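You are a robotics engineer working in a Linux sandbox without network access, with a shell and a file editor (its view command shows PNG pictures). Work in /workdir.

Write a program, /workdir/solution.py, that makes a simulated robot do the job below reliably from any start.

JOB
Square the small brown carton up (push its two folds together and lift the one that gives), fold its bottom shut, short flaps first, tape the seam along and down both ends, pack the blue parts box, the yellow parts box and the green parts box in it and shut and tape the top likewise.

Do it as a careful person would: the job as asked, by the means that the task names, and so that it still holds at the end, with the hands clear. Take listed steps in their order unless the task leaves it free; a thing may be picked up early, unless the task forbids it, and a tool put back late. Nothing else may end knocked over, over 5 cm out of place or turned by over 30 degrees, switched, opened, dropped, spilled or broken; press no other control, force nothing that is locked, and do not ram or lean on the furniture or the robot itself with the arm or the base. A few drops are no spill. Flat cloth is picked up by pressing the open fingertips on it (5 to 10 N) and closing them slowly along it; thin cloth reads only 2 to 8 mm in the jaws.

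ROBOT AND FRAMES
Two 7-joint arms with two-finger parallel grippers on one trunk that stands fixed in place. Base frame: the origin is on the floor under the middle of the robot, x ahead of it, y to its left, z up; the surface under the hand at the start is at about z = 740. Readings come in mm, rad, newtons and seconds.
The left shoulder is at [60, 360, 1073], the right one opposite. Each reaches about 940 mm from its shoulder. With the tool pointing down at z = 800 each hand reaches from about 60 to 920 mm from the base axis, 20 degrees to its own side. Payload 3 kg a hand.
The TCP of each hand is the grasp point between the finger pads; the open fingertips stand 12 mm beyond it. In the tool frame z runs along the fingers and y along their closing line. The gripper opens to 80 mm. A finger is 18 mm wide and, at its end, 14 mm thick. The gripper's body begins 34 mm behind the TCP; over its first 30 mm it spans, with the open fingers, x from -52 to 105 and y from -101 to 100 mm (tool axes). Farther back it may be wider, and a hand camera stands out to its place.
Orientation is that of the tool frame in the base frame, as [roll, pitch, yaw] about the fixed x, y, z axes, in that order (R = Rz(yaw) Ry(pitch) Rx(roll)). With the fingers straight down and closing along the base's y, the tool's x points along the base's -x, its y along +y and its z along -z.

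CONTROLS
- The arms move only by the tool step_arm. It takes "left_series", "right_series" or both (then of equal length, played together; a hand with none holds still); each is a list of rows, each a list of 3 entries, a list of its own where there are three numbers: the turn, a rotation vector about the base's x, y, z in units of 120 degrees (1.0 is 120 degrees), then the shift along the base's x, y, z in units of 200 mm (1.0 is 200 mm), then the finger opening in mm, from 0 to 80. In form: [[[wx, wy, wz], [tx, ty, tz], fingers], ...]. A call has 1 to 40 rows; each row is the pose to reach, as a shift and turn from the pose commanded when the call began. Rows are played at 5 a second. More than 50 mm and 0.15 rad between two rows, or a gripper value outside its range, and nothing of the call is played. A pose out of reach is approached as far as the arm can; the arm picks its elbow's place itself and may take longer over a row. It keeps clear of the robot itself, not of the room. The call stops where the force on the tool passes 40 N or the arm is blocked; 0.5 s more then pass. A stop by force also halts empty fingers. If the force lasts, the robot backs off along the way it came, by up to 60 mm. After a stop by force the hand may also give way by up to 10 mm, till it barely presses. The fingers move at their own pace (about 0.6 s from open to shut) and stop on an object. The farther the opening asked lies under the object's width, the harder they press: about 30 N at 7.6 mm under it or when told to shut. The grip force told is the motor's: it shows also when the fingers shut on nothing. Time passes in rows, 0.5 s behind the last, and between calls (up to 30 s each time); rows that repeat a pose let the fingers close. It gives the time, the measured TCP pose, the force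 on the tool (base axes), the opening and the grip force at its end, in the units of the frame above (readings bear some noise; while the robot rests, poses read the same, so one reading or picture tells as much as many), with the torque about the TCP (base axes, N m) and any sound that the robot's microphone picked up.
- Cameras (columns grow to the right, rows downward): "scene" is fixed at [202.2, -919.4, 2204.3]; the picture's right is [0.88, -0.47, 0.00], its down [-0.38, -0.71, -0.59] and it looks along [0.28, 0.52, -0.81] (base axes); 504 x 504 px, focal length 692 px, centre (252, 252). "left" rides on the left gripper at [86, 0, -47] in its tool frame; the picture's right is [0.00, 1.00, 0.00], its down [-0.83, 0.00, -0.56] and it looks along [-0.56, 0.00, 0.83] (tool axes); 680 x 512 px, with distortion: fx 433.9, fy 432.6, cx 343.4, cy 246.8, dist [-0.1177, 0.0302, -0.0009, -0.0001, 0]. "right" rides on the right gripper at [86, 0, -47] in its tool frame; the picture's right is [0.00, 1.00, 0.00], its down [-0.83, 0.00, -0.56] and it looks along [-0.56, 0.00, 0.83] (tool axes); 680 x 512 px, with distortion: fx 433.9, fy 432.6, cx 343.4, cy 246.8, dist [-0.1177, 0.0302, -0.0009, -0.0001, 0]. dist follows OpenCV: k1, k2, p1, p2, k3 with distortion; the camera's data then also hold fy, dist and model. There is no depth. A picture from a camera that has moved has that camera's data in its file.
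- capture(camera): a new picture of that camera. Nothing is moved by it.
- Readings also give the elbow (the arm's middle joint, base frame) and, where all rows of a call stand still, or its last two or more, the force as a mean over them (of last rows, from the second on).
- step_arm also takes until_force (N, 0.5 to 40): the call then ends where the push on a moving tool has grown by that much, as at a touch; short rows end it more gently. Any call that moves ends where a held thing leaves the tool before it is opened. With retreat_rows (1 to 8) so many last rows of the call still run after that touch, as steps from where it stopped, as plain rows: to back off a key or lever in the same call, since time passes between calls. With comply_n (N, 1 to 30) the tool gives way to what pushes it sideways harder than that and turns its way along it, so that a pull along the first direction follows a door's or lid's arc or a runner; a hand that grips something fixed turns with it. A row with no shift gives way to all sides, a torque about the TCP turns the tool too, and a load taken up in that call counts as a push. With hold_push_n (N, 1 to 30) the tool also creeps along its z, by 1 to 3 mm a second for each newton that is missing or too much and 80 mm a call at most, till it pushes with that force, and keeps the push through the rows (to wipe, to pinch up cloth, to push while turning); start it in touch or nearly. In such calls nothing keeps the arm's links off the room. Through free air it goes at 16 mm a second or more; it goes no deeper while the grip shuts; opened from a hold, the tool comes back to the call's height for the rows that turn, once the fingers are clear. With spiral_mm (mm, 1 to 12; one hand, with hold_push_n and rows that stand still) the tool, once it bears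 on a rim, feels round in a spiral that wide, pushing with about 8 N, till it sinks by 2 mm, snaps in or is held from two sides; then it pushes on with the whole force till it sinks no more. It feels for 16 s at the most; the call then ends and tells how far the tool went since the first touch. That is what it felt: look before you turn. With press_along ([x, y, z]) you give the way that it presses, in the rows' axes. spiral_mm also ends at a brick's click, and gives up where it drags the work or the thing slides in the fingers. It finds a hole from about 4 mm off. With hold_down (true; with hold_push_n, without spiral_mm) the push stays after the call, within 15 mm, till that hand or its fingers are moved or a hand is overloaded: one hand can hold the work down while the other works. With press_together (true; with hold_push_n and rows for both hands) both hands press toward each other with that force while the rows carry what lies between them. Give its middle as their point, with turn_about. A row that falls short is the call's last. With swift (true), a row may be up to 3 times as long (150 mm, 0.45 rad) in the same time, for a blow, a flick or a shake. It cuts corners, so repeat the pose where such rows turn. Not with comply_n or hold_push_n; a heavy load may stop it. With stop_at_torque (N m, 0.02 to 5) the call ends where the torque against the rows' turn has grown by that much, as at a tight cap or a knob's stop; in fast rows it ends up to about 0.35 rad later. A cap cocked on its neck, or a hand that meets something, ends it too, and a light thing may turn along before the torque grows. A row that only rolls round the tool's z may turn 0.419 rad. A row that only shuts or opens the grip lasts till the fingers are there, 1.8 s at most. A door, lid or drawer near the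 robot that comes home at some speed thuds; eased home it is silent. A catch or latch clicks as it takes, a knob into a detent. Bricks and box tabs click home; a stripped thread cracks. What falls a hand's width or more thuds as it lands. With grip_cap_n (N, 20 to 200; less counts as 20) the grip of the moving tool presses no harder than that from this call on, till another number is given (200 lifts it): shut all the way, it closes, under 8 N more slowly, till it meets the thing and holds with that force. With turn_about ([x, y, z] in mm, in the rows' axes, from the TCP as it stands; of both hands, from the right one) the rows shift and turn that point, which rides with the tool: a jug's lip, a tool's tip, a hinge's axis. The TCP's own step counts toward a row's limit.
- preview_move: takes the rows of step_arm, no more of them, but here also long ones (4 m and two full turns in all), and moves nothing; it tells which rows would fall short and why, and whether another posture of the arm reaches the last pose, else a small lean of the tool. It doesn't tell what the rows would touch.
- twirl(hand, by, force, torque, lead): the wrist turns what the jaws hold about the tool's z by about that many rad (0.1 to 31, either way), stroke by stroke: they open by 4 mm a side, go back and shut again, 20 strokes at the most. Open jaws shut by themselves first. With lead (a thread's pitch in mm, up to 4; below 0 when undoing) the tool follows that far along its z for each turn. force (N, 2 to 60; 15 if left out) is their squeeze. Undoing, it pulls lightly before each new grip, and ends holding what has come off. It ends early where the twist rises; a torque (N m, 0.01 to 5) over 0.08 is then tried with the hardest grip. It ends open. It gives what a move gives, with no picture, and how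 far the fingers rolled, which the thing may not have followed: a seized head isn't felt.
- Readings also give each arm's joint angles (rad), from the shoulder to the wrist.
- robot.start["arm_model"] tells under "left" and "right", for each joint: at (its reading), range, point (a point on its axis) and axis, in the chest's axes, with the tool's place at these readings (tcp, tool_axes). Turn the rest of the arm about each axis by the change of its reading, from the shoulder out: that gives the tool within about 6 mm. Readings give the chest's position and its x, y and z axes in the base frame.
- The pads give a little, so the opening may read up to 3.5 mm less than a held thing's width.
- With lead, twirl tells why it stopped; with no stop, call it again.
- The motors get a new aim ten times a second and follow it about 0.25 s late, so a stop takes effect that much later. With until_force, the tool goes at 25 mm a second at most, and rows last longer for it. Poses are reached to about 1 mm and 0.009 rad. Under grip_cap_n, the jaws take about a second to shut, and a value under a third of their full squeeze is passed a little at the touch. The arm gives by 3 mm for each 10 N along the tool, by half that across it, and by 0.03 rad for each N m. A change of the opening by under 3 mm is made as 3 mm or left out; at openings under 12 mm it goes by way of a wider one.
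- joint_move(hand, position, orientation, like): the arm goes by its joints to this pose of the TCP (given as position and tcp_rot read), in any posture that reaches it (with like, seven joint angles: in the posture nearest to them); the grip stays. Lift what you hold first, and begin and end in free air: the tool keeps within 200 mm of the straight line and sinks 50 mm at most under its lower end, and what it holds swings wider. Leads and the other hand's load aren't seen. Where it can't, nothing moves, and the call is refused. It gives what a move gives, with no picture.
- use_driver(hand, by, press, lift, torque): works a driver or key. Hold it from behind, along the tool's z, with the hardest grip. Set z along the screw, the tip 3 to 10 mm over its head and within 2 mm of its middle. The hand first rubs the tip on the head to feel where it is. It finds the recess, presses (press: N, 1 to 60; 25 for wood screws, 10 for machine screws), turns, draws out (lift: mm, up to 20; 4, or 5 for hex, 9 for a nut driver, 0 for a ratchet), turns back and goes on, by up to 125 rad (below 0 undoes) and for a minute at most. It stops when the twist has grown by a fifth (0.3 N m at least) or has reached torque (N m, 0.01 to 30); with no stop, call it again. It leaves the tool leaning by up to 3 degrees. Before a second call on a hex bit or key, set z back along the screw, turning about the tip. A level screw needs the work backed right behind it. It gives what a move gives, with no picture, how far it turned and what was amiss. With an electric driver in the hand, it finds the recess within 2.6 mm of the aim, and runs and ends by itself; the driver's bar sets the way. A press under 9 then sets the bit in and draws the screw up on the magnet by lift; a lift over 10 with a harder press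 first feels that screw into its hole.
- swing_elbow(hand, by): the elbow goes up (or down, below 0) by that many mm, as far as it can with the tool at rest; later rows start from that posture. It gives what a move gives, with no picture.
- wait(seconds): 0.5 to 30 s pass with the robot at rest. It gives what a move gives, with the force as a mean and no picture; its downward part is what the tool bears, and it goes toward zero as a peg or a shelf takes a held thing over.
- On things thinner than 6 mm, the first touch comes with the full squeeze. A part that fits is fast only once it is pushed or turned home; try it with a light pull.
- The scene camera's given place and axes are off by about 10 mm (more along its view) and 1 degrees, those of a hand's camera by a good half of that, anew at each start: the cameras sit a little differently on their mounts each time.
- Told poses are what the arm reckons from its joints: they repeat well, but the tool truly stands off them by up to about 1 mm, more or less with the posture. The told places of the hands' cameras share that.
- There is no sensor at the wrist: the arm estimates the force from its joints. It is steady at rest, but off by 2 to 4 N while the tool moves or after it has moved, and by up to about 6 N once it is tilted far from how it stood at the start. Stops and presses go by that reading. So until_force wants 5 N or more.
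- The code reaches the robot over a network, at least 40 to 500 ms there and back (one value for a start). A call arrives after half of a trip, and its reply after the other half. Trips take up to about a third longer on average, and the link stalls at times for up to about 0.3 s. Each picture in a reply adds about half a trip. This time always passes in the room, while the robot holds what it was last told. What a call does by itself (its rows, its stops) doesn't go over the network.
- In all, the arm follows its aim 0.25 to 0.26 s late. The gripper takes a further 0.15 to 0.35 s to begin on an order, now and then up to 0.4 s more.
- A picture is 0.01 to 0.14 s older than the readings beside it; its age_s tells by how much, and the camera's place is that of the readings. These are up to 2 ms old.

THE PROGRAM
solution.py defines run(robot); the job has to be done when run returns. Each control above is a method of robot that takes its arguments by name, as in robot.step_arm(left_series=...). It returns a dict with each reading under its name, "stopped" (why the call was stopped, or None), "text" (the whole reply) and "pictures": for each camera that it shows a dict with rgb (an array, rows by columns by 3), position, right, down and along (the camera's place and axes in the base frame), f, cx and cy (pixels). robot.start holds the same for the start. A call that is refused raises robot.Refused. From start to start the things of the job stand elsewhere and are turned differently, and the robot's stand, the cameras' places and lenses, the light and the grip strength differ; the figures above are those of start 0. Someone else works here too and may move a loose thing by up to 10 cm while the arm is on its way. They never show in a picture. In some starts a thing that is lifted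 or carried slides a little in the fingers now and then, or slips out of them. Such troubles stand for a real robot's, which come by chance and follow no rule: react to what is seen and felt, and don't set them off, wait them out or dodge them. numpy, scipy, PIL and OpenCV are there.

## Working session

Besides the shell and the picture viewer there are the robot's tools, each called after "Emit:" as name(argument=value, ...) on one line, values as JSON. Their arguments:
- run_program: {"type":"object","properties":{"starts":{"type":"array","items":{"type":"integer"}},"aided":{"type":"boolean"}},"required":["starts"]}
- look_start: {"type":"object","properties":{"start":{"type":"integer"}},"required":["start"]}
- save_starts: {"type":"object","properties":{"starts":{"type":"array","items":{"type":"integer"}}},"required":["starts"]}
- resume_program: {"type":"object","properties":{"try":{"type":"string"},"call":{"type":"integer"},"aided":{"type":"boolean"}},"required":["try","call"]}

Start 0 reads:
t: 0.0
left_position: [513.4, 238.0, 992.6]
left_tcp_rot: [3.142, 0.0, -3.14]
left_contact_force: [0.0, 0.0, 0.0]
left_moment: [0.0, 0.0, 0.0]
left_finger_gap: 80.0
left_finger_force: 0.1
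left_joint angles: [0.178, -0.127, 0.084, 2.435, 0.016, 0.833, 0.253]
left_elbow: [100.0, 346.1, 1397.1]
right_position: [557.0, -178.4, 1036.0]
right_tcp_rot: [-3.141, 0.0, 3.141]
right_contact_force: [0.0, 0.0, 0.0]
right_moment: [0.0, 0.0, 0.0]
right_finger_gap: 80.0
right_finger_force: 0.2
right_joint angles: [0.234, -0.017, 0.115, 2.185, 0.002, 0.972, 0.347]
right_elbow: [132.1, -333.0, 1390.2]
chest position: [0.0, -0.1, 1073.0]
chest axes: [[1.0, 0.0004, 0.0], [-0.0004, 1.0, 0.0], [0.0, 0.0, 1.0]]
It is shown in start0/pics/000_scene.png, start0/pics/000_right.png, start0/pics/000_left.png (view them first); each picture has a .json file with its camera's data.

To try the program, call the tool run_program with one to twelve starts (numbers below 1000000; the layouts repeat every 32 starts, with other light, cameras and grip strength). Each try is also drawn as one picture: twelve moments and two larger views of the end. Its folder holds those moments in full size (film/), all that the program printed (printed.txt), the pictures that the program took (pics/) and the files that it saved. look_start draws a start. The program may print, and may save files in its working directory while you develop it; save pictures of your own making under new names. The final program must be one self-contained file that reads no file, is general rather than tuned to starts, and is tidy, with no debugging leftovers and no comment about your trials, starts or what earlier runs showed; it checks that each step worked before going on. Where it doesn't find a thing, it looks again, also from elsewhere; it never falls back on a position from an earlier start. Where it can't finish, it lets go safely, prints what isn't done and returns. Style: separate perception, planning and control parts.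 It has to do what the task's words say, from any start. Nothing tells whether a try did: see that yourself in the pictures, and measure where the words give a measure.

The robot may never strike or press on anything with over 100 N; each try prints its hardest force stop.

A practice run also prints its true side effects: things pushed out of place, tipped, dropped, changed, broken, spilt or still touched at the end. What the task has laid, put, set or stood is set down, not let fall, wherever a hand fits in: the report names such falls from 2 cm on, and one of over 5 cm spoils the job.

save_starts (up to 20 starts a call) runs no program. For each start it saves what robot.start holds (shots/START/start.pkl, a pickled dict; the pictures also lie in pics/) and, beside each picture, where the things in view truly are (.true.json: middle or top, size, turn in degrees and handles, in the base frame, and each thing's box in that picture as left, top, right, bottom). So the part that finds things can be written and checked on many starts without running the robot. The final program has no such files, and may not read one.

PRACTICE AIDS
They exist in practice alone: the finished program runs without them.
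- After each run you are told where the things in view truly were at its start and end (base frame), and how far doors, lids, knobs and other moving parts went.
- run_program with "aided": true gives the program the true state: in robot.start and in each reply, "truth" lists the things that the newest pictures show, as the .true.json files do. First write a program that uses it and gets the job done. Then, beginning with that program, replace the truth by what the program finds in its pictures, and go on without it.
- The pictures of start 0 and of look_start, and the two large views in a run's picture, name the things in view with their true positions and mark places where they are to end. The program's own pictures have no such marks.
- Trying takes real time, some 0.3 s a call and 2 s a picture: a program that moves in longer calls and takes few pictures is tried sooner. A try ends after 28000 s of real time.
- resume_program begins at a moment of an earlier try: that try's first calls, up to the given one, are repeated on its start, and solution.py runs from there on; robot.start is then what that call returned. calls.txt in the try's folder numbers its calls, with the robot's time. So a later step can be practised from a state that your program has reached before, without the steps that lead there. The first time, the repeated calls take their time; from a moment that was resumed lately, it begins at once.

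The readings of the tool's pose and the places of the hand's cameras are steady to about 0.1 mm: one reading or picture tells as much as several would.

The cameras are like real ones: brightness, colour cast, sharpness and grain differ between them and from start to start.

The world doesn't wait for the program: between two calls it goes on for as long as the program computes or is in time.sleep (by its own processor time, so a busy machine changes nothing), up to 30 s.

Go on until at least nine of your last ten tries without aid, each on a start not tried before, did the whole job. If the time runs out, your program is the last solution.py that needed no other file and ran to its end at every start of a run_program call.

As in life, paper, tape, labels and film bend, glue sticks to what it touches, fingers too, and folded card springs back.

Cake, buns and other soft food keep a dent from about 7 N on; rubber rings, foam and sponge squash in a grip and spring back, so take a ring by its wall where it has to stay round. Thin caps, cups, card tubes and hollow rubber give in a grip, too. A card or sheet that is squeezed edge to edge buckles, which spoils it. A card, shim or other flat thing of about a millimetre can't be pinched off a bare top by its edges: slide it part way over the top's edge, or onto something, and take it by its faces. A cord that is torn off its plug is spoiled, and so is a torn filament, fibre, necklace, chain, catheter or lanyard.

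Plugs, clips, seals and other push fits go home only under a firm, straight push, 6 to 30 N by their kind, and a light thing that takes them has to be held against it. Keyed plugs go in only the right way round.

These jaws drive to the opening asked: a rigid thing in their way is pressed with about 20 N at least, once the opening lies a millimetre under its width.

```bash
cd /workdir; ls -laR . | head -50; cat start0/pics/*.json; nproc; free -g; python3 -V
```

```text
.:
total 16
drwxr-xr-x  4 agent agent 4096 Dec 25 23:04 .
drwxr-xr-x 22 root  root  4096 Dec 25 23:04 ..
drwxr-xr-x  2 agent agent 4096 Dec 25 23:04 pics
drwxr-xr-x  3 agent agent 4096 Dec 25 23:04 start0

./pics:
total 8
drwxr-xr-x 2 agent agent 4096 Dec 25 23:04 .
drwxr-xr-x 4 agent agent 4096 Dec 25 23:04 ..

./start0:
total 12
drwxr-xr-x 3 agent agent 4096 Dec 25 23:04 .
drwxr-xr-x 4 agent agent 4096 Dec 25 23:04 ..
drwxr-xr-x 2 agent agent 4096 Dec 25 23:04 pics

./start0/pics:
total 1244
drwxr-xr-x 2 agent agent   4096 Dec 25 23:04 .
drwxr-xr-x 3 agent agent   4096 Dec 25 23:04 ..
-rw-r--r-- 1 agent agent    275 Jan  1  1970 000_left.json
-rw-r--r-- 1 agent agent 454897 Jan  1  1970 000_left.png
-rw-r--r-- 1 agent agent    272 Jan  1  1970 000_right.json
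-rw-r--r-- 1 agent agent 381127 Jan  1  1970 000_right.png
-rw-r--r-- 1 agent agent    195 Jan  1  1970 000_scene.json
-rw-r--r-- 1 agent agent 406776 Jan  1  1970 000_scene.png
{"position": [427.9, 238.2, 1040.9], "right": [-0.0008, 1.0, -0.0014], "down": [0.8269, 0.0015, 0.5623], "along": [0.5623, -0.0007, -0.8269], "f": 433.9, "cx": 343.4, "cy": 246.8, "fy": 432.6, "dist": [-0.1177, 0.0302, -0.0009, -0.0001, 0], "model": "radial", "age_s": 0.029}{"position": [471.8, -178.4, 1082.4], "right": [0.0003, 1.0, -0.0004], "down": [0.8266, 0.0, 0.5628], "along": [0.5628, -0.0005, -0.8266], "f": 433.9, "cx": 343.4, "cy": 246.8, "fy": 432.6, "dist": [-0.1177, 0.0302, -0.0009, -0.0001, 0], "model": "radial", "age_s": 0.016}{"position": [202.2, -919.4, 2204.3], "right": [0.8811, -0.473, 0.0], "down": [-0.3808, -0.7094, -0.593], "along": [0.2805, 0.5225, -0.8052], "f": 692.4, "cx": 252.0, "cy": 252.0, "age_s": 0.042}2
               total        used        free      shared  buff/cache   available
Mem:               3           0           3           0           0           3
Swap:              0           0           0
Python 3.13.15
```

View /workdir/start0/pics/000_scene.png

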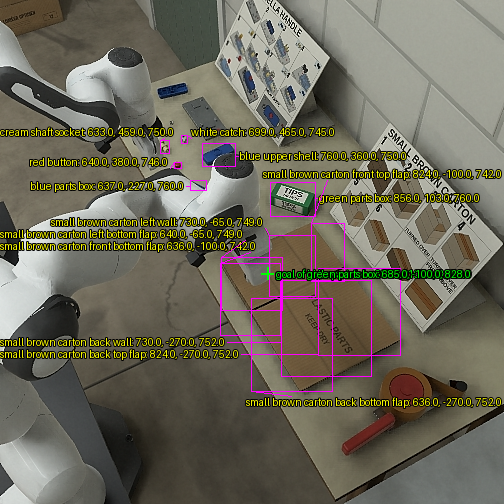

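View /workdir/start0/pics/000_right.png

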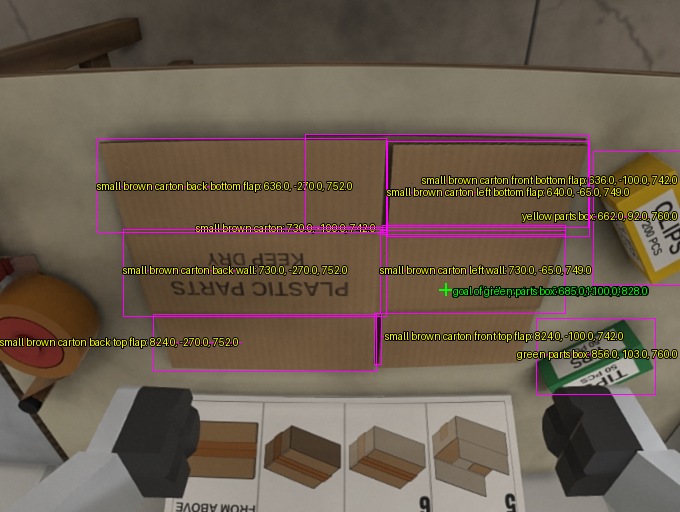

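View /workdir/start0/pics/000_left.png

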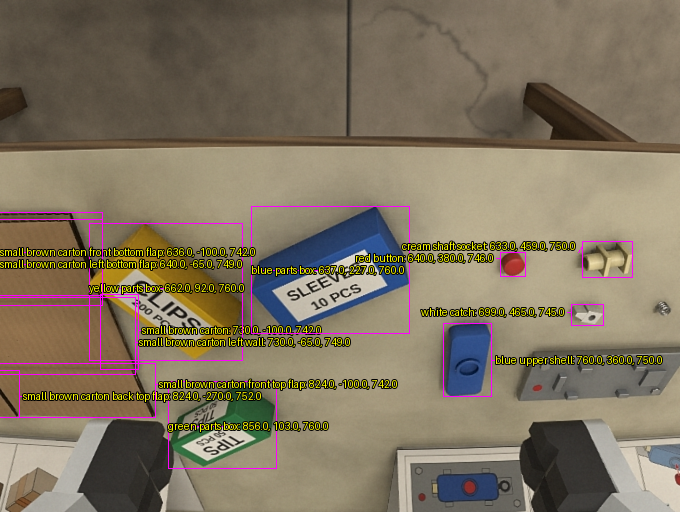

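Emit:
save_starts(starts=[0,1,2,3,4,5,6,7,8,9,10,11,12,13,14,15])

```text
shots/0: start.pkl, pics/000_scene.true.json, pics/000_right.true.json, pics/000_left.true.json
shots/1: start.pkl, pics/000_scene.true.json, pics/000_right.true.json, pics/000_left.true.json
shots/2: start.pkl, pics/000_scene.true.json, pics/000_right.true.json, pics/000_left.true.json
shots/3: start.pkl, pics/000_scene.true.json, pics/000_right.true.json, pics/000_left.true.json
shots/4: start.pkl, pics/000_scene.true.json, pics/000_right.true.json, pics/000_left.true.json
shots/5: start.pkl, pics/000_scene.true.json, pics/000_right.true.json, pics/000_left.true.json
shots/6: start.pkl, pics/000_scene.true.json, pics/000_right.true.json, pics/000_left.true.json
shots/7: start.pkl, pics/000_scene.true.json, pics/000_right.true.json, pics/000_left.true.json
shots/8: start.pkl, pics/000_scene.true.json, pics/000_right.true.json, pics/000_left.true.json
shots/9: start.pkl, pics/000_scene.true.json, pics/000_right.true.json, pics/000_left.true.json
shots/10: start.pkl, pics/000_scene.true.json, pics/000_right.true.json, pics/000_left.true.json
shots/11: start.pkl, pics/000_scene.true.json, pics/000_right.true.json, pics/000_left.true.json
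shots/12: start.pkl, pics/000_scene.true.json, pics/000_right.true.json, pics/000_left.true.json
shots/13: start.pkl, pics/000_scene.true.json, pics/000_right.true.json, pics/000_left.true.json
shots/14: start.pkl, pics/000_scene.true.json, pics/000_right.true.json, pics/000_left.true.json
shots/15: start.pkl, pics/000_scene.true.json, pics/000_right.true.json, pics/000_left.true.json
```

Emit:
look_start(start=1)

```text
t: 0.0
left_position: [638.4, 271.7, 1049.9]
left_tcp_rot: [-3.142, 0.0, -3.14]
left_contact_force: [0.0, 0.0, 0.0]
left_moment: [0.0, 0.0, 0.0]
left_finger_gap: 80.1
left_finger_force: 0.2
left_joint angles: [0.07, 0.131, 0.086, 1.958, -0.014, 1.052, 0.162]
left_elbow: [182.2, 345.1, 1376.0]
right_position: [495.1, -274.5, 1071.0]
right_tcp_rot: [3.141, 0.0, -3.14]
right_contact_force: [0.0, 0.0, 0.0]
right_moment: [0.0, 0.0, 0.0]
right_finger_gap: 80.1
right_finger_force: 0.1
right_joint angles: [0.108, -0.312, 0.08, 2.407, 0.028, 1.047, 0.169]
right_elbow: [40.9, -355.1, 1399.0]
chest position: [-0.1, 0.1, 1072.9]
chest axes: [[1.0, 0.0004, 0.0], [-0.0004, 1.0, 0.0], [0.0, 0.0, 1.0]]
pictures: runs/002_start1/pics/000_scene.png, runs/002_start1/pics/000_right.png, runs/002_start1/pics/000_left.png
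```

```bash
cd /workdir; python3 - <<'E'
import json,pickle
for c in ['scene','right','left']:
    d=json.load(open(f'shots/0/pics/000_{c}.true.json'))
    print(c)
    if isinstance(d,list):
        for x in d: print(x)
    else: print(json.dumps(d)[:6000])
s=pickle.load(open('shots/0/start.pkl','rb'))
for k,v in s.items():
    if k!='pictures': print(k,':',v)
print({k:(v if k!='rgb' else v.shape) for k,v in s['pictures']['left'].items()})
E
ls shots/0/pics; pip list 2>/dev/null
```

```text
scene
{"time_s": 0.0, "things": [{"name": "small brown carton", "centre": [730.0, -100.0, 742.0], "size": [240.0, 101.0, 4.0], "yaw": -90.0, "tilt": 0, "foot_top_z": [740.0, 743.0]}, {"name": "blue parts box", "centre": [637.0, 227.0, 760.0], "size": [110.0, 52.0, 40.0], "yaw": 119.0, "tilt": 0, "foot_top_z": [740.0, 780.0], "box": [190, 180, 206, 190]}, {"name": "small brown carton inside", "top": [685.0, -100.0, 828.0], "size": [228.0, 158.0], "yaw": -90.0}, {"name": "yellow parts box", "centre": [662.0, 92.0, 760.0], "size": [110.0, 52.0, 40.0], "yaw": 39.0, "tilt": 0, "foot_top_z": [740.0, 780.0]}, {"name": "green parts box", "centre": [856.0, 103.0, 760.0], "size": [110.0, 52.0, 40.0], "yaw": -52.0, "tilt": 0, "foot_top_z": [740.0, 780.0], "box": [270, 182, 315, 216]}, {"name": "small brown carton back bottom flap", "centre": [636.0, -270.0, 752.0], "handles": [[602.0, -309.0, 752.0]], "moves": "turns", "axis": [0.0, -1.0, 0.0], "pivot": [679.0, -270.0, 752.0], "now": 0.0, "shut_open": [90.0, 0.0], "box": [251, 298, 332, 391]}, {"name": "red button", "centre": [640.0, 380.0, 746.0], "size": [18.0, 18.0, 12.0], "yaw": -90.0, "tilt": 0, "foot_top_z": [740.0, 752.0], "box": [174, 162, 181, 168]}, {"name": "small brown carton front bottom flap", "centre": [636.0, -100.0, 742.0], "handles":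 [[601.0, -61.0, 742.0]], "moves": "turns", "axis": [0.0, 1.0, 0.0], "pivot": [679.0, -100.0, 742.0], "now": 0.0, "shut_open": [90.0, 0.0], "box": [220, 263, 280, 335]}, {"name": "small brown carton left bottom flap", "centre": [640.0, -65.0, 749.0], "handles": [[605.0, -92.0, 750.0]], "moves": "turns", "axis": [0.0, -1.0, 0.03], "pivot": [683.0, -65.0, 749.0], "now": 0.0, "shut_open": [90.0, 0.0], "box": [221, 257, 282, 310]}, {"name": "small brown carton back wall", "centre": [730.0, -270.0, 752.0], "moves": "turns", "axis": [-1.0, 0.0, 0.0], "pivot": [730.0, -390.0, 750.0], "now": 178.0, "shut_open": [90.0, 0.0], "box": [281, 280, 371, 376]}, {"name": "cream shaft socket", "centre": [633.0, 459.0, 750.0], "size": [34.0, 20.0, 20.0], "yaw": -80.0, "tilt": 0, "foot_top_z": [740.0, 760.0], "box": [160, 140, 169, 153]}, {"name": "small brown carton left wall", "centre": [730.0, -65.0, 749.0], "moves": "turns", "axis": [-1.0, 0.0, 0.0], "pivot": [730.0, -150.0, 750.0], "now": 2.0, "shut_open": [90.0, 0.0], "box": [269, 235, 315, 296]}, {"name": "blue upper shell", "centre": [760.0, 360.0, 750.0], "size": [92.0, 38.0, 20.0], "yaw": 5.0, "tilt": 0, "foot_top_z": [740.0, 760.0], "box": [202, 143, 235, 166]}, {"name": "white catch", "centre": [699.0, 465.0, 745.0], "size": [26.0, 14.0, 10.0], "yaw": -105.0, "tilt": 0, "foot_top_z": [740.0, 750.0], "box": [181, 135, 187, 143]}, {"name": "small brown carton back top flap", "centre": [824.0, -270.0, 752.0], "handles": [[859.0, -270.0, 752.0]], "moves": "turns", "axis": [0.0, 1.0, 0.0], "pivot": [781.0, -270.0, 752.0], "now": 0.0, "shut_open": [90.0, 0.0], "box": [318, 268, 400, 355]}, {"name": "small brown carton front top flap", "centre": [824.0, -100.0, 742.0], "handles": [[859.0, -100.0, 742.0]], "moves": "turns", "axis": [0.0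, -1.0, 0.0], "pivot": [781.0, -100.0, 742.0], "now": 0.0, "shut_open": [90.0, 0.0], "box": [311, 223, 344, 281]}]}
right
{"time_s": 0.0, "things": [{"name": "small brown carton", "centre": [730.0, -100.0, 742.0], "size": [240.0, 101.0, 4.0], "yaw": -90.0, "tilt": 0, "foot_top_z": [740.0, 743.0], "box": [382, 225, 565, 234]}, {"name": "blue parts box", "centre": [637.0, 227.0, 760.0], "size": [110.0, 52.0, 40.0], "yaw": 119.0, "tilt": 0, "foot_top_z": [740.0, 780.0]}, {"name": "small brown carton inside", "top": [685.0, -100.0, 828.0], "size": [228.0, 158.0], "yaw": -90.0}, {"name": "yellow parts box", "centre": [662.0, 92.0, 760.0], "size": [110.0, 52.0, 40.0], "yaw": 39.0, "tilt": 0, "foot_top_z": [740.0, 780.0], "box": [593, 151, 704, 285]}, {"name": "green parts box", "centre": [856.0, 103.0, 760.0], "size": [110.0, 52.0, 40.0], "yaw": -52.0, "tilt": 0, "foot_top_z": [740.0, 780.0], "box": [536, 318, 655, 394]}, {"name": "small brown carton back bottom flap", "centre": [636.0, -270.0, 752.0], "handles": [[602.0, -309.0, 752.0]], "moves": "turns", "axis": [0.0, -1.0, 0.0], "pivot": [679.0, -270.0, 752.0], "now": 0.0, "shut_open": [90.0, 0.0], "box": [97, 138, 386, 232]}, {"name": "red button", "centre": [640.0, 380.0, 746.0], "size": [18.0, 18.0, 12.0], "yaw": -90.0, "tilt": 0, "foot_top_z": [740.0, 752.0]}, {"name": "small brown carton front bottom flap", "centre": [636.0, -100.0, 742.0], "handles": [[601.0, -61.0, 742.0]], "moves": "turns", "axis": [0.0, 1.0, 0.0], "pivot": [679.0, -100.0, 742.0], "now": 0.0, "shut_open": [90.0, 0.0], "box": [305, 134, 588, 227]}, {"name": "small brown carton left bottom flap", "centre": [640.0, -65.0, 749.0], "handles": [[605.0, -92.0, 750.0]], "moves": "turns", "axis": [0.0, -1.0, 0.03], "pivot": [683.0, -65.0, 749.0], "now": 0.0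, "shut_open": [90.0, 0.0], "box": [387, 141, 589, 236]}, {"name": "small brown carton back wall", "centre": [730.0, -270.0, 752.0], "moves": "turns", "axis": [-1.0, 0.0, 0.0], "pivot": [730.0, -390.0, 750.0], "now": 178.0, "shut_open": [90.0, 0.0], "box": [123, 229, 386, 316]}, {"name": "cream shaft socket", "centre": [633.0, 459.0, 750.0], "size": [34.0, 20.0, 20.0], "yaw": -80.0, "tilt": 0, "foot_top_z": [740.0, 760.0]}, {"name": "small brown carton left wall", "centre": [730.0, -65.0, 749.0], "moves": "turns", "axis": [-1.0, 0.0, 0.0], "pivot": [730.0, -150.0, 750.0], "now": 2.0, "shut_open": [90.0, 0.0], "box": [380, 230, 565, 313]}, {"name": "blue upper shell", "centre": [760.0, 360.0, 750.0], "size": [92.0, 38.0, 20.0], "yaw": 5.0, "tilt": 0, "foot_top_z": [740.0, 760.0]}, {"name": "white catch", "centre": [699.0, 465.0, 745.0], "size": [26.0, 14.0, 10.0], "yaw": -105.0, "tilt": 0, "foot_top_z": [740.0, 750.0]}, {"name": "small brown carton back top flap", "centre": [824.0, -270.0, 752.0], "handles": [[859.0, -270.0, 752.0]], "moves": "turns", "axis": [0.0, 1.0, 0.0], "pivot": [781.0, -270.0, 752.0], "now": 0.0, "shut_open": [90.0, 0.0], "box": [153, 314, 376, 371]}, {"name": "small brown carton front top flap", "centre": [824.0, -100.0, 742.0], "handles": [[859.0, -100.0, 742.0]], "moves": "turns", "axis": [0.0, -1.0, 0.0], "pivot": [781.0, -100.0, 742.0], "now": 0.0, "shut_open": [90.0, 0.0], "box": [374, 313, 381, 364]}]}
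left
{"time_s": 0.0, "things": [{"name": "small brown carton", "centre": [730.0, -100.0, 742.0], "size": [240.0, 101.0, 4.0], "yaw": -90.0, "tilt": 0, "foot_top_z": [740.0, 743.0], "box": [100, 294, 138, 369]}, {"name": "blue parts box", "centre": [637.0, 227.0, 760.0], "size": [110.0, 52.0, 40.0], "yaw": 119.0, "tilt": 0, "foot_top_z": [740.0, 780.0], "box": [251, 206, 409, 333]}, {"name": "small brown carton inside", "top": [685.0, -100.0, 828.0], "size": [228.0, 158.0], "yaw": -90.0}, {"name": "yellow parts box", "centre": [662.0, 92.0, 760.0], "size": [110.0, 52.0, 40.0], "yaw": 39.0, "tilt": 0, "foot_top_z": [740.0, 780.0], "box": [89, 223, 242, 360]}, {"name": "green parts box", "centre": [856.0, 103.0, 760.0], "size": [110.0, 52.0, 40.0], "yaw": -52.0, "tilt": 0, "foot_top_z": [740.0, 780.0], "box": [168, 381, 276, 468]}, {"name": "small brown carton back bottom flap", "centre": [636.0, -270.0, 752.0], "handles": [[602.0, -309.0, 752.0]], "moves": "turns", "axis": [0.0, -1.0, 0.0], "pivot": [679.0, -270.0, 752.0], "now": 0.0, "shut_open": [90.0, 0.0]}, {"name": "red button", "centre": [640.0, 380.0, 746.0], "size": [18.0, 18.0, 12.0], "yaw": -90.0, "tilt": 0, "foot_top_z": [740.0, 752.0], "box": [500, 252, 525, 276]}, {"name": "small brown carton front bottom flap", "centre": [636.0, -100.0, 742.0], "handles": [[601.0, -61.0, 742.0]], "moves": "turns", "axis": [0.0, 1.0, 0.0], "pivot": [679.0, -100.0, 742.0], "now": 0.0, "shut_open": [90.0, 0.0], "box": [-21, 212, 102, 295]}, {"name": "small brown carton left bottom flap", "centre": [640.0, -65.0, 749.0], "handles": [[605.0, -92.0, 750.0]], "moves": "turns", "axis": [0.0, -1.0, 0.03], "pivot": [683.0, -65.0, 749.0], "now": 0.0, "shut_open": [90.0, 0.0], "box": [-22, 219, 102, 305]}, {"name": "small brown carton back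 wall", "centre": [730.0, -270.0, 752.0], "moves": "turns", "axis": [-1.0, 0.0, 0.0], "pivot": [730.0, -390.0, 750.0], "now": 178.0, "shut_open": [90.0, 0.0]}, {"name": "cream shaft socket", "centre": [633.0, 459.0, 750.0], "size": [34.0, 20.0, 20.0], "yaw": -80.0, "tilt": 0, "foot_top_z": [740.0, 760.0], "box": [582, 241, 632, 277]}, {"name": "small brown carton left wall", "centre": [730.0, -65.0, 749.0], "moves": "turns", "axis": [-1.0, 0.0, 0.0], "pivot": [730.0, -150.0, 750.0], "now": 2.0, "shut_open": [90.0, 0.0], "box": [-21, 297, 135, 374]}, {"name": "blue upper shell", "centre": [760.0, 360.0, 750.0], "size": [92.0, 38.0, 20.0], "yaw": 5.0, "tilt": 0, "foot_top_z": [740.0, 760.0], "box": [443, 323, 491, 396]}, {"name": "white catch", "centre": [699.0, 465.0, 745.0], "size": [26.0, 14.0, 10.0], "yaw": -105.0, "tilt": 0, "foot_top_z": [740.0, 750.0], "box": [571, 304, 603, 325]}, {"name": "small brown carton back top flap", "centre": [824.0, -270.0, 752.0], "handles": [[859.0, -270.0, 752.0]], "moves": "turns", "axis": [0.0, 1.0, 0.0], "pivot": [781.0, -270.0, 752.0], "now": 0.0, "shut_open": [90.0, 0.0], "box": [-19, 370, 19, 417]}, {"name": "small brown carton front top flap", "centre": [824.0, -100.0, 742.0], "handles": [[859.0, -100.0, 742.0]], "moves": "turns", "axis": [0.0, -1.0, 0.0], "pivot": [781.0, -100.0, 742.0], "now": 0.0, "shut_open": [90.0, 0.0], "box": [-15, 363, 155, 417]}]}
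stopped : None
text : t: 0.0
left_position: [513.4, 238.0, 992.6]
left_tcp_rot: [3.142, 0.0, -3.14]
left_contact_force: [0.0, 0.0, 0.0]
left_moment: [0.0, 0.0, 0.0]
left_finger_gap: 80.0
left_finger_force: 0.1
left_joint angles: [0.178, -0.127, 0.084, 2.435, 0.016, 0.833, 0.253]
left_elbow: [100.0, 346.1, 1397.1]
right_position: [557.0, -178.4, 1036.0]
right_tcp_rot: [-3.141, 0.0, 3.141]
right_contact_force: [0.0, 0.0, 0.0]
right_moment: [0.0, 0.0, 0.0]
right_finger_gap: 80.0
right_finger_force: 0.2
right_joint angles: [0.234, -0.017, 0.115, 2.185, 0.002, 0.972, 0.347]
right_elbow: [132.1, -333.0, 1390.2]
chest position: [0.0, -0.1, 1073.0]
chest axes: [[1.0, 0.0004, 0.0], [-0.0004, 1.0, 0.0], [0.0, 0.0, 1.0]]
t : 0.0
left_position : [513.4, 238.0, 992.6]
left_tcp_rot : [3.142, 0.0, -3.14]
left_contact_force : [0.0, 0.0, 0.0]
left_moment : [0.0, 0.0, 0.0]
left_finger_gap : 80.0
left_finger_force : 0.1
left_joint angles : [0.178, -0.127, 0.084, 2.435, 0.016, 0.833, 0.253]
left_elbow : [100.0, 346.1, 1397.1]
right_position : [557.0, -178.4, 1036.0]
right_tcp_rot : [-3.141, 0.0, 3.141]
right_contact_force : [0.0, 0.0, 0.0]
right_moment : [0.0, 0.0, 0.0]
right_finger_gap : 80.0
right_finger_force : 0.2
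right_joint angles : [0.234, -0.017, 0.115, 2.185, 0.002, 0.972, 0.347]
right_elbow : [132.1, -333.0, 1390.2]
chest position : [0.0, -0.1, 1073.0]
chest axes : [[1.0, 0.0004, 0.0], [-0.0004, 1.0, 0.0], [0.0, 0.0, 1.0]]
arm_model : {'left': {'at': [0.17837, -0.12689, 0.08412, 2.43473, 0.01518, 0.83305, 0.25307], 'range': [[-2.86234, 2.86234], [-1.72788, 1.72788], [-2.86234, 2.86234], [0.10472, 3.03687], [-2.86234, 2.86234], [-0.57596, 3.12414], [-3.64774, 2.07694]], 'point': [[60.0, 360.0, 0.0], [60.0, 360.0, 0.0], [20.6, 367.1, 313.5], [99.7, 345.8, 323.9], [428.4, 259.9, 126.7], [428.4, 259.9, 126.7], [513.6, 238.0, 19.8]], 'axis': [[0.0, 0.0, -1.0], [0.1774, 0.9841, 0.0], [0.1245, -0.0224, -0.992], [0.2587, 0.9659, 0.0106], [-0.7168, 0.1846, 0.6724], [0.2489, 0.9685, -0.0006], [-0.0003, 0.0007, 1.0]], 'slides': [False, False, False, False, False, False, False], 'tcp': [513.6, 237.9, -80.2], 'tool_axes': [[-1.0, -0.0016, -0.0003], [-0.0016, 1.0, -0.0007], [0.0003, -0.0007, -1.0]]}, 'right': {'at': [0.23405, -0.0178, 0.11537, 2.18585, 0.00227, 0.97267, 0.34784], 'range': [[-2.86234, 2.86234], [-1.72788, 1.72788], [-2.86234, 2.86234], [0.10472, 3.03687], [-2.86234, 2.86234], [-0.57596, 3.12414], [-3.64774, 2.07694]], 'point': [[60.0, -360.0, 0.0], [60.0, -360.0, 0.0], [54.5, -361.3, 315.9], [132.0, -333.1, 317.4], [474.1, -208.8, 169.7], [474.1, -208.8, 169.7], [556.9, -178.8, 62.8]], 'axis': [[0.0, 0.0, 1.0], [-0.2319, 0.9727, 0.0], [-0.0174, -0.0041, 0.9998], [-0.3423, 0.9396, -0.0021], [0.7773, 0.282, -0.5624], [-0.3411, 0.94, -0.0001], [0.0008, 0.0002, -1.0]], 'slides': [False, False, False, False, False, False, False], 'tcp': [556.9, -178.7, -37.2], 'tool_axes': [[-1.0, -0.0003, -0.0008], [-0.0003, 1.0, 0.0002], [0.0008, 0.0002, -1.0]]}}
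{'position': array([ 427.9,  238.2, 1040.9]), 'right': array([-8.0e-04,  1.0e+00, -1.4e-03]), 'down': array([0.8269, 0.0015, 0.5623]), 'along': array([ 5.623e-01, -7.000e-04, -8.269e-01]), 'f': 433.9, 'cx': 343.4, 'cy': 246.8, 'fy': 432.6, 'dist': array([-1.177e-01,  3.020e-02, -9.000e-04, -1.000e-04,  0.000e+00]), 'model': 'radial', 'age_s': 0.029, 'rgb': (512, 680, 3)}
000_left.json
000_left.png
000_left.true.json
000_right.json
000_right.png
000_right.true.json
000_scene.json
000_scene.png
000_scene.true.json
```

```bash
cd /workdir; python3 - <<'E'
from PIL import Image
ims=[Image.open(f'shots/{i}/pics/000_scene.png') for i in range(12)]
W=Image.new('RGB',(504*4,504*3))
for i,m in enumerate(ims): W.paste(m,((i%4)*504,(i//4)*504))
W.save('pics/m.png')
m=Image.open('shots/0/pics/000_scene.png').crop((200,100,504,504)).resize((304*4,404*4),Image.LANCZOS); m.save('pics/c.png')
E
```

```text
(no output)
```

View /workdir/pics/m.png

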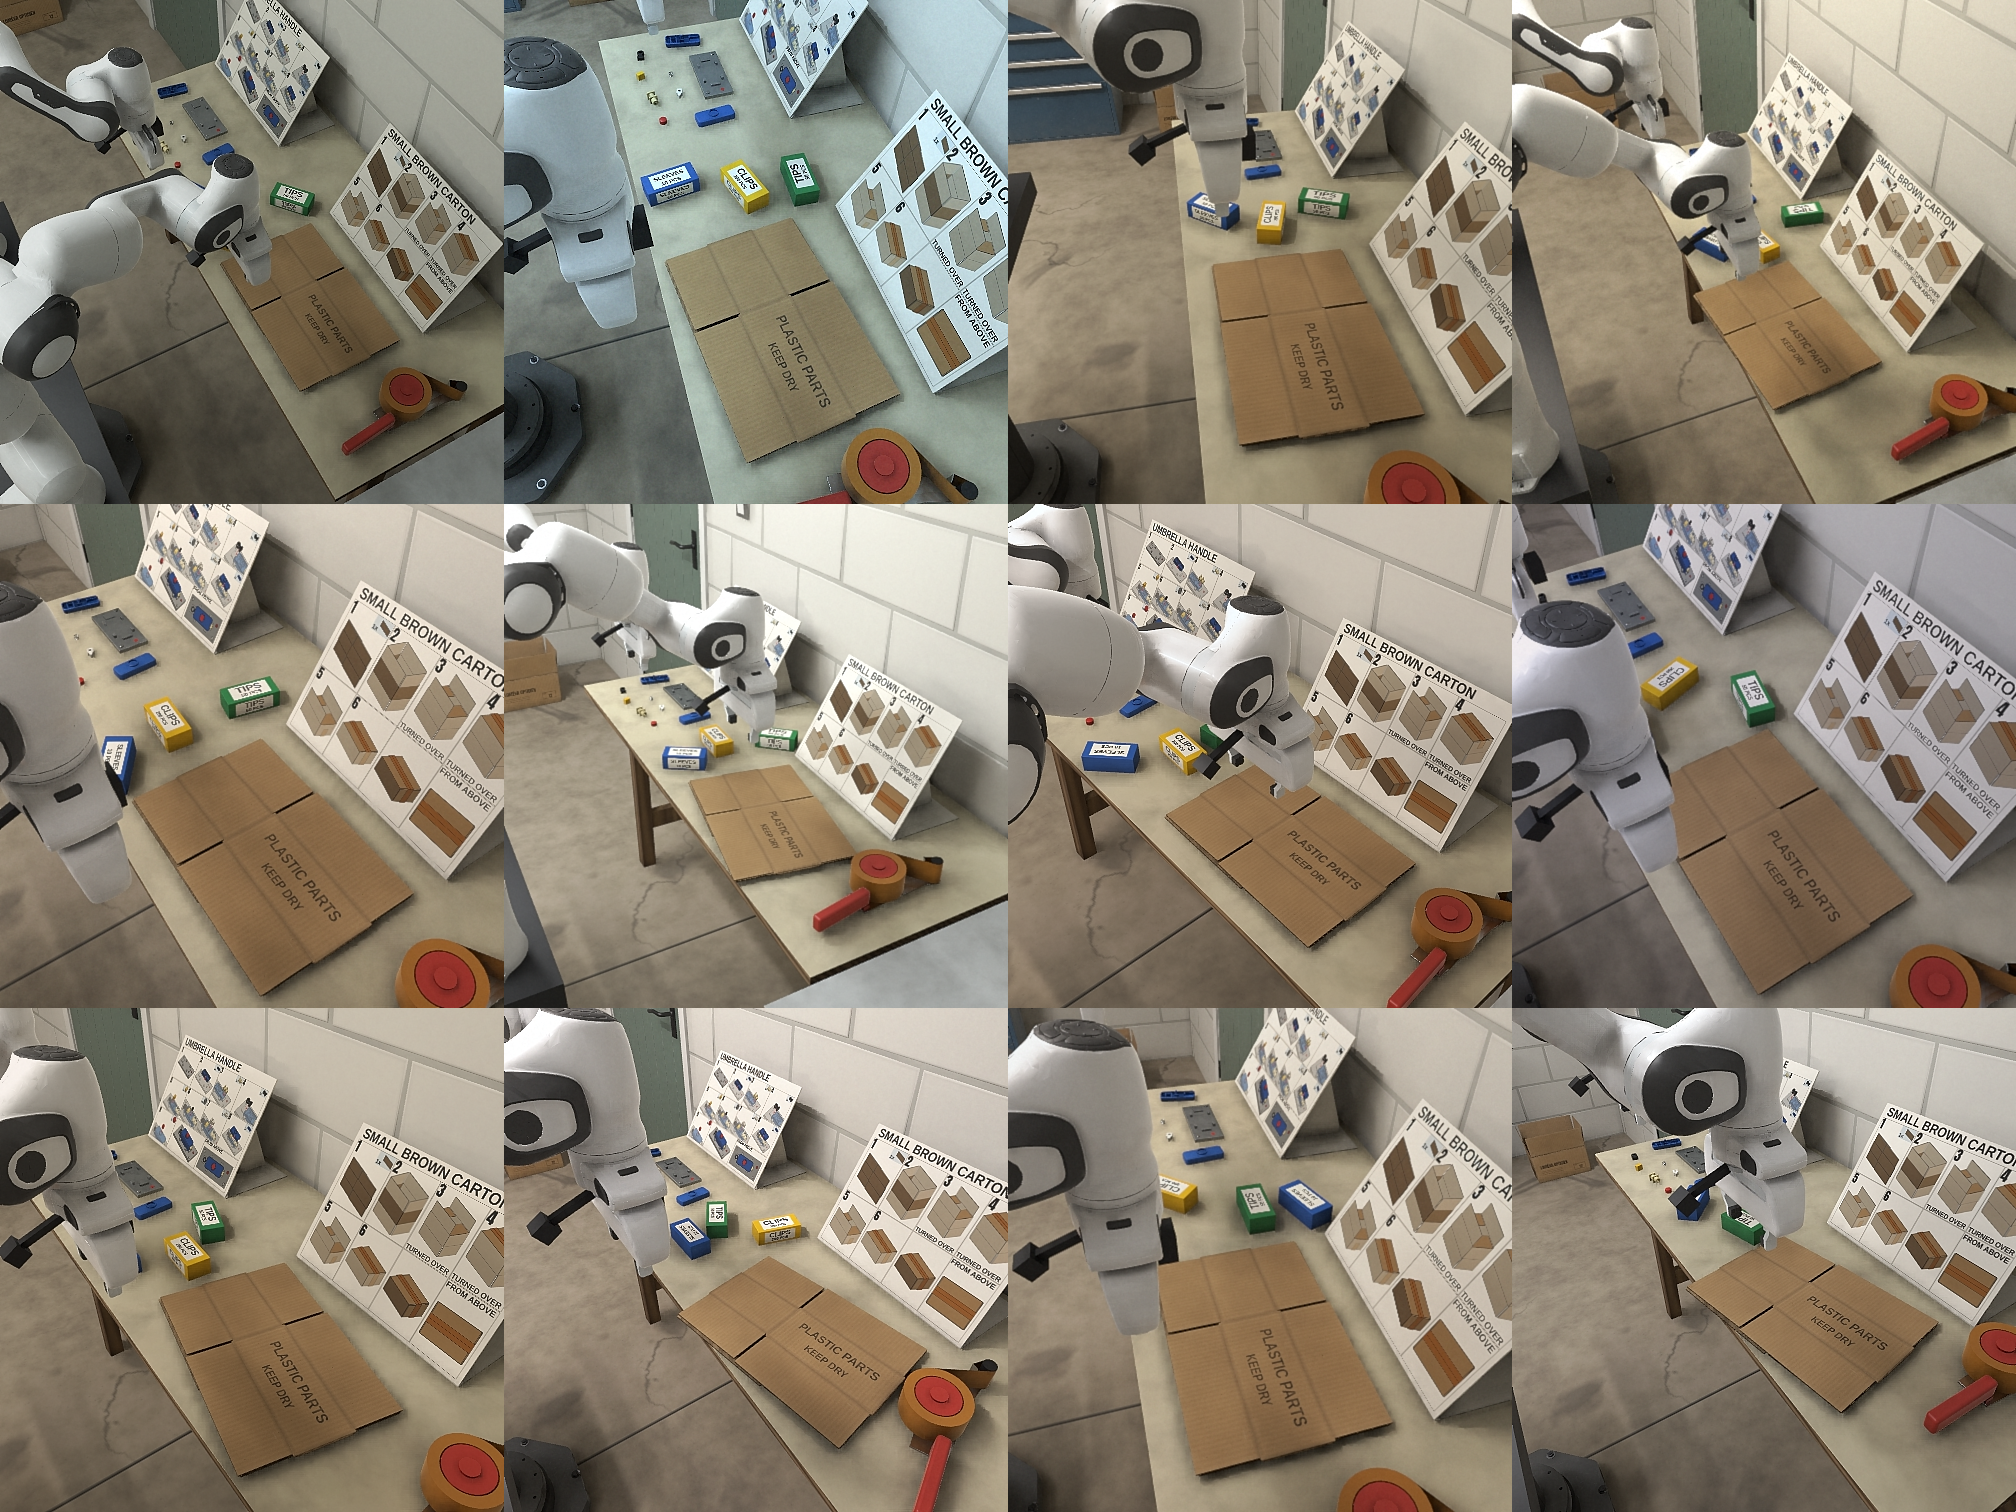

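View /workdir/pics/c.png

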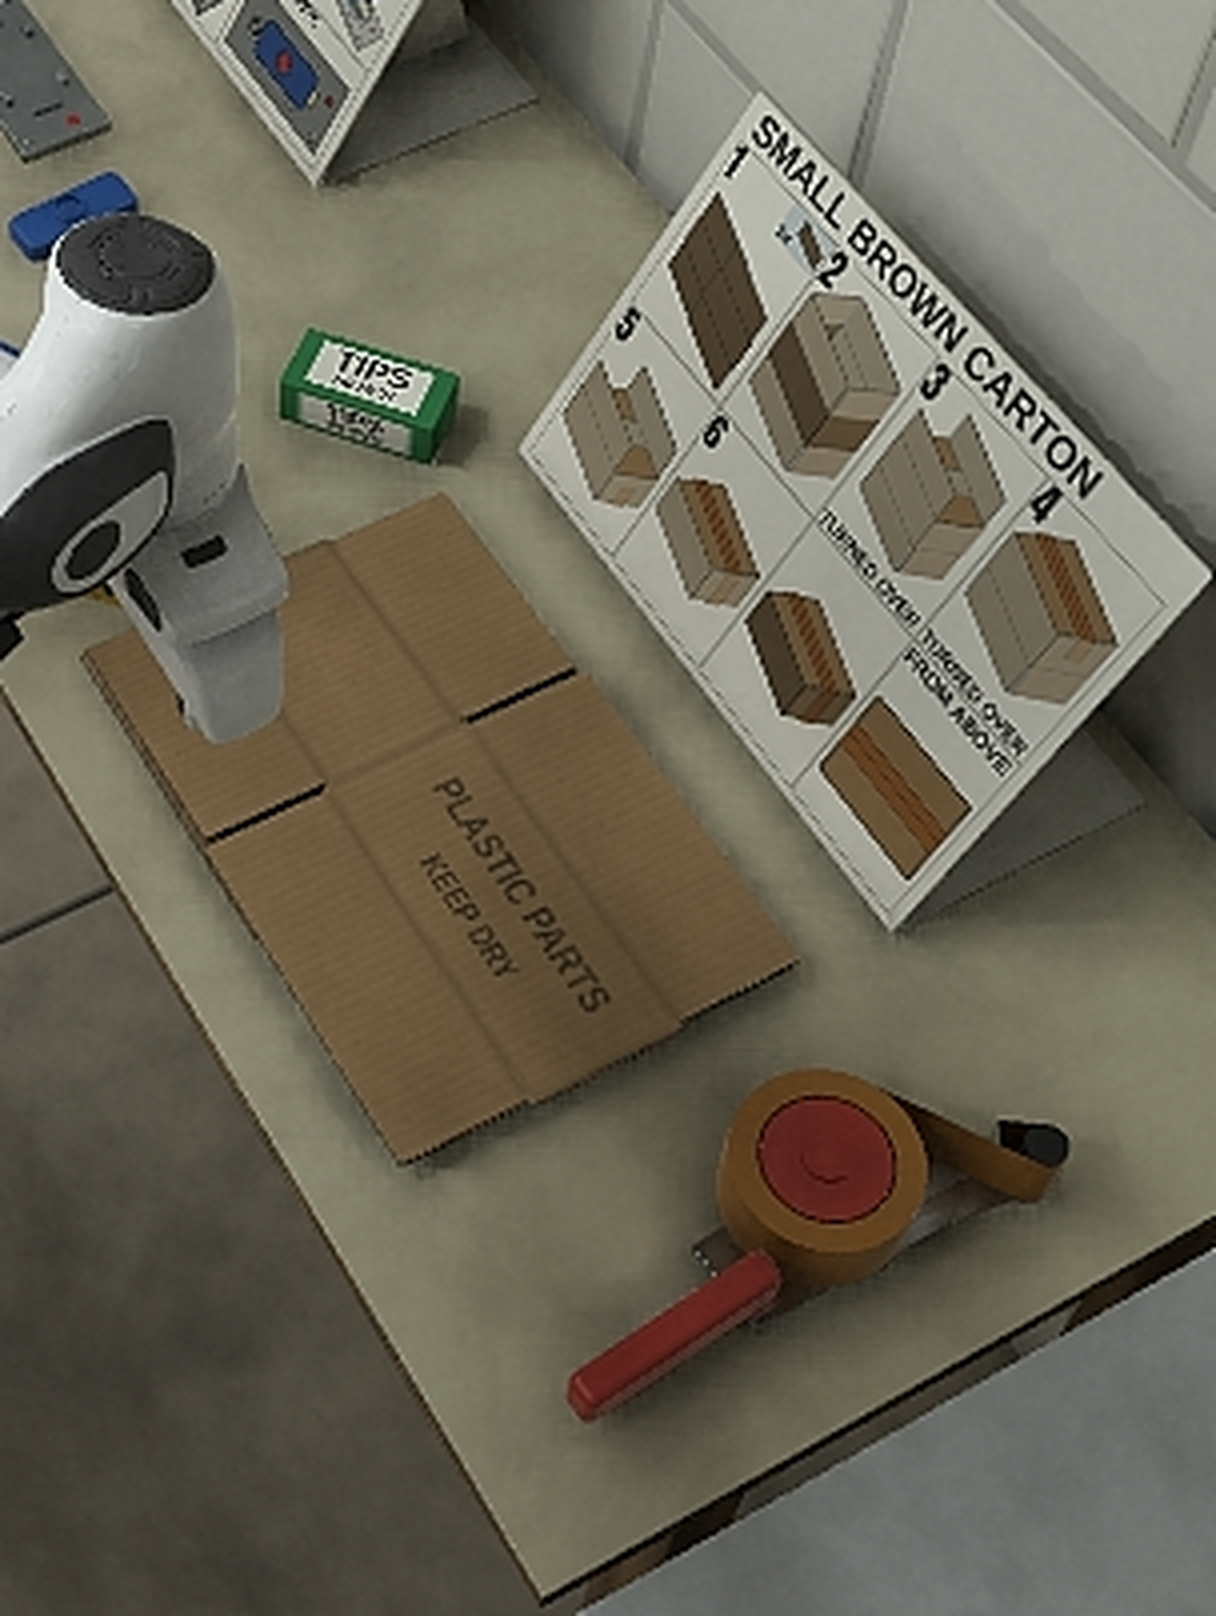

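Emit:
save_starts(starts=[16,17,18,19,20,21,22,23,24,25,26,27,28,29,30,31])

```text
shots/16: start.pkl, pics/000_scene.true.json, pics/000_right.true.json, pics/000_left.true.json
shots/17: start.pkl, pics/000_scene.true.json, pics/000_right.true.json, pics/000_left.true.json
shots/18: start.pkl, pics/000_scene.true.json, pics/000_right.true.json, pics/000_left.true.json
shots/19: start.pkl, pics/000_scene.true.json, pics/000_right.true.json, pics/000_left.true.json
shots/20: start.pkl, pics/000_scene.true.json, pics/000_right.true.json, pics/000_left.true.json
shots/21: start.pkl, pics/000_scene.true.json, pics/000_right.true.json, pics/000_left.true.json
shots/22: start.pkl, pics/000_scene.true.json, pics/000_right.true.json, pics/000_left.true.json
shots/23: start.pkl, pics/000_scene.true.json, pics/000_right.true.json, pics/000_left.true.json
shots/24: start.pkl, pics/000_scene.true.json, pics/000_right.true.json, pics/000_left.true.json
shots/25: start.pkl, pics/000_scene.true.json, pics/000_right.true.json, pics/000_left.true.json
shots/26: start.pkl, pics/000_scene.true.json, pics/000_right.true.json, pics/000_left.true.json
shots/27: start.pkl, pics/000_scene.true.json, pics/000_right.true.json, pics/000_left.true.json
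shots/28: start.pkl, pics/000_scene.true.json, pics/000_right.true.json, pics/000_left.true.json
shots/29: start.pkl, pics/000_scene.true.json, pics/000_right.true.json, pics/000_left.true.json
shots/30: start.pkl, pics/000_scene.true.json, pics/000_right.true.json, pics/000_left.true.json
shots/31: start.pkl, pics/000_scene.true.json, pics/000_right.true.json, pics/000_left.true.json
```

```bash
cd /workdir; python3 - <<'E'
import json,pickle
names=set()
for i in range(32):
    T={}
    for c in ['scene','right','left']:
        for x in json.load(open(f'shots/{i}/pics/000_{c}.true.json'))['things']:
            T[x['name']]=x
    names|=set(T)
    def f(n):
        x=T.get(n)
        if not x: return 'NA'
        return f"{x['centre'][0]:.0f},{x['centre'][1]:.0f},{x['centre'][2]:.0f} y{x.get('yaw',0):.0f}"
    print(i,'C',f('small brown carton'),T['small brown carton']['size'],'B',f('blue parts box'),'Y',f('yellow parts box'),'G',f('green parts box'),[ (n,T[n]) for n in T if 'tape' in n][:1] if i<40 else '')
print(names)
E
```

```text
0 C 730,-100,742 y-90 [240.0, 101.0, 4.0] B 637,227,760 y119 Y 662,92,760 y39 G 856,103,760 y-52 []
1 C 708,-159,742 y-84 [240.0, 101.0, 4.0] B 613,119,760 y8 Y 759,68,760 y-75 G 875,53,760 y87 []
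2 C 730,-100,742 y-90 [240.0, 101.0, 4.0] B 616,189,760 y-42 Y 737,121,760 y73 G 868,172,760 y-26 []
3 C 657,-165,742 y-84 [240.0, 101.0, 4.0] B 619,89,760 y121 Y 731,41,760 y-79 G 890,118,760 y169 []
4 C 730,-100,742 y-90 [240.0, 101.0, 4.0] B 602,96,760 y-124 Y 730,140,760 y-93 G 903,117,760 y-11 []
5 C 717,-142,742 y-100 [240.0, 101.0, 4.0] B 632,82,760 y-32 Y 744,132,760 y-91 G 895,66,760 y-42 []
6 C 730,-100,742 y-90 [240.0, 101.0, 4.0] B 602,223,760 y135 Y 730,140,760 y-93 G 850,142,760 y-174 []
7 C 730,-200,742 y-90 [240.0, 101.0, 4.0] B 643,27,760 y81 Y 758,112,760 y-160 G 874,-10,760 y-101 []
8 C 737,-171,742 y-101 [240.0, 101.0, 4.0] B 616,123,760 y87 Y 730,40,760 y-93 G 828,120,760 y-109 []
9 C 676,-310,742 y-79 [240.0, 101.0, 4.0] B 655,-23,760 y90 Y 851,-108,760 y-15 G 750,11,760 y-120 []
10 C 730,-100,742 y-90 [240.0, 101.0, 4.0] B 915,106,760 y109 Y 658,217,760 y137 G 815,119,760 y89 []
11 C 667,-208,742 y-79 [240.0, 101.0, 4.0] B 661,159,760 y-132 Y 827,99,760 y93 G 716,-6,760 y104 []
12 C 730,-150,742 y-90 [240.0, 101.0, 4.0] B 630,90,760 y-86 Y 769,89,760 y-8 G 907,146,760 y83 []
13 C 672,-248,742 y-88 [240.0, 101.0, 4.0] B 689,-23,760 y-152 Y 906,-98,760 y19 G 826,21,760 y-26 []
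14 C 730,-250,742 y-90 [240.0, 101.0, 4.0] B 602,-6,760 y40 Y 735,74,760 y-50 G 857,-65,760 y53 []
15 C 730,-100,742 y-90 [240.0, 101.0, 4.0] B 611,163,760 y69 Y 715,101,760 y91 G 885,198,760 y-17 []
16 C 730,-250,742 y-90 [240.0, 101.0, 4.0] B 640,49,760 y-172 Y 754,1,760 y-87 G 871,-33,760 y-85 []
17 C 740,-118,742 y-99 [240.0, 101.0, 4.0] B 808,117,760 y-21 Y 706,241,760 y87 G 828,220,760 y-163 []
18 C 730,-150,742 y-90 [240.0, 101.0, 4.0] B 618,146,760 y138 Y 731,130,760 y78 G 855,68,760 y-126 []
19 C 730,-300,742 y-90 [240.0, 101.0, 4.0] B 655,-41,760 y94 Y 730,-60,760 y-93 G 839,-95,760 y122 []
20 C 730,-200,742 y-90 [240.0, 101.0, 4.0] B 632,185,760 y56 Y 735,21,760 y-76 G 856,92,760 y-137 []
21 C 734,-164,742 y-105 [240.0, 101.0, 4.0] B 794,55,760 y173 Y 672,125,760 y-80 G 801,163,760 y-94 []
22 C 730,-200,742 y-90 [240.0, 101.0, 4.0] B 609,-40,760 y-4 Y 624,105,760 y-9 G 851,-5,760 y-89 []
23 C 748,-238,742 y-96 [240.0, 101.0, 4.0] B 605,3,760 y73 Y 648,132,760 y-5 G 781,12,760 y-81 []
24 C 730,-200,742 y-90 [240.0, 101.0, 4.0] B 640,136,760 y-1 Y 739,-2,760 y-27 G 879,79,760 y-4 []
25 C 725,-290,742 y-89 [240.0, 101.0, 4.0] B 604,9,760 y96 Y 695,5,760 y-69 G 788,98,760 y93 []
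26 C 688,-115,742 y-96 [240.0, 101.0, 4.0] B 710,249,760 y31 Y 729,93,760 y-76 G 919,209,760 y142 []
27 C 682,-214,742 y-98 [240.0, 101.0, 4.0] B 642,138,760 y-179 Y 756,23,760 y97 G 809,172,760 y167 []
28 C 670,-288,742 y-86 [240.0, 101.0, 4.0] B 613,-64,760 y74 Y 764,8,760 y-84 G 865,33,760 y97 []
29 C 730,-150,742 y-90 [240.0, 101.0, 4.0] B 608,138,760 y-161 Y 747,131,760 y-110 G 893,164,760 y-91 []
30 C 713,-246,742 y-101 [240.0, 101.0, 4.0] B 625,8,760 y70 Y 743,176,760 y17 G 750,-43,760 y6 []
31 C 686,-208,742 y-89 [240.0, 101.0, 4.0] B 606,35,760 y-127 Y 729,124,760 y-124 G 821,3,760 y165 []
{'blue parts box', 'small brown carton back wall', 'green parts box', 'small brown carton inside', 'small brown carton right wall', 'small brown carton', 'yellow parts box', 'cream shaft socket', 'steel spring', 'small brown carton back top flap', 'small brown carton front top flap', 'white catch', 'blue upper shell', 'small brown carton right top flap', 'small brown carton left top flap', 'small brown carton left wall', 'small brown carton left bottom flap', 'small brown carton right bottom flap', 'yellow lock block', 'red button', 'small brown carton front bottom flap', 'small brown carton back bottom flap'}
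```

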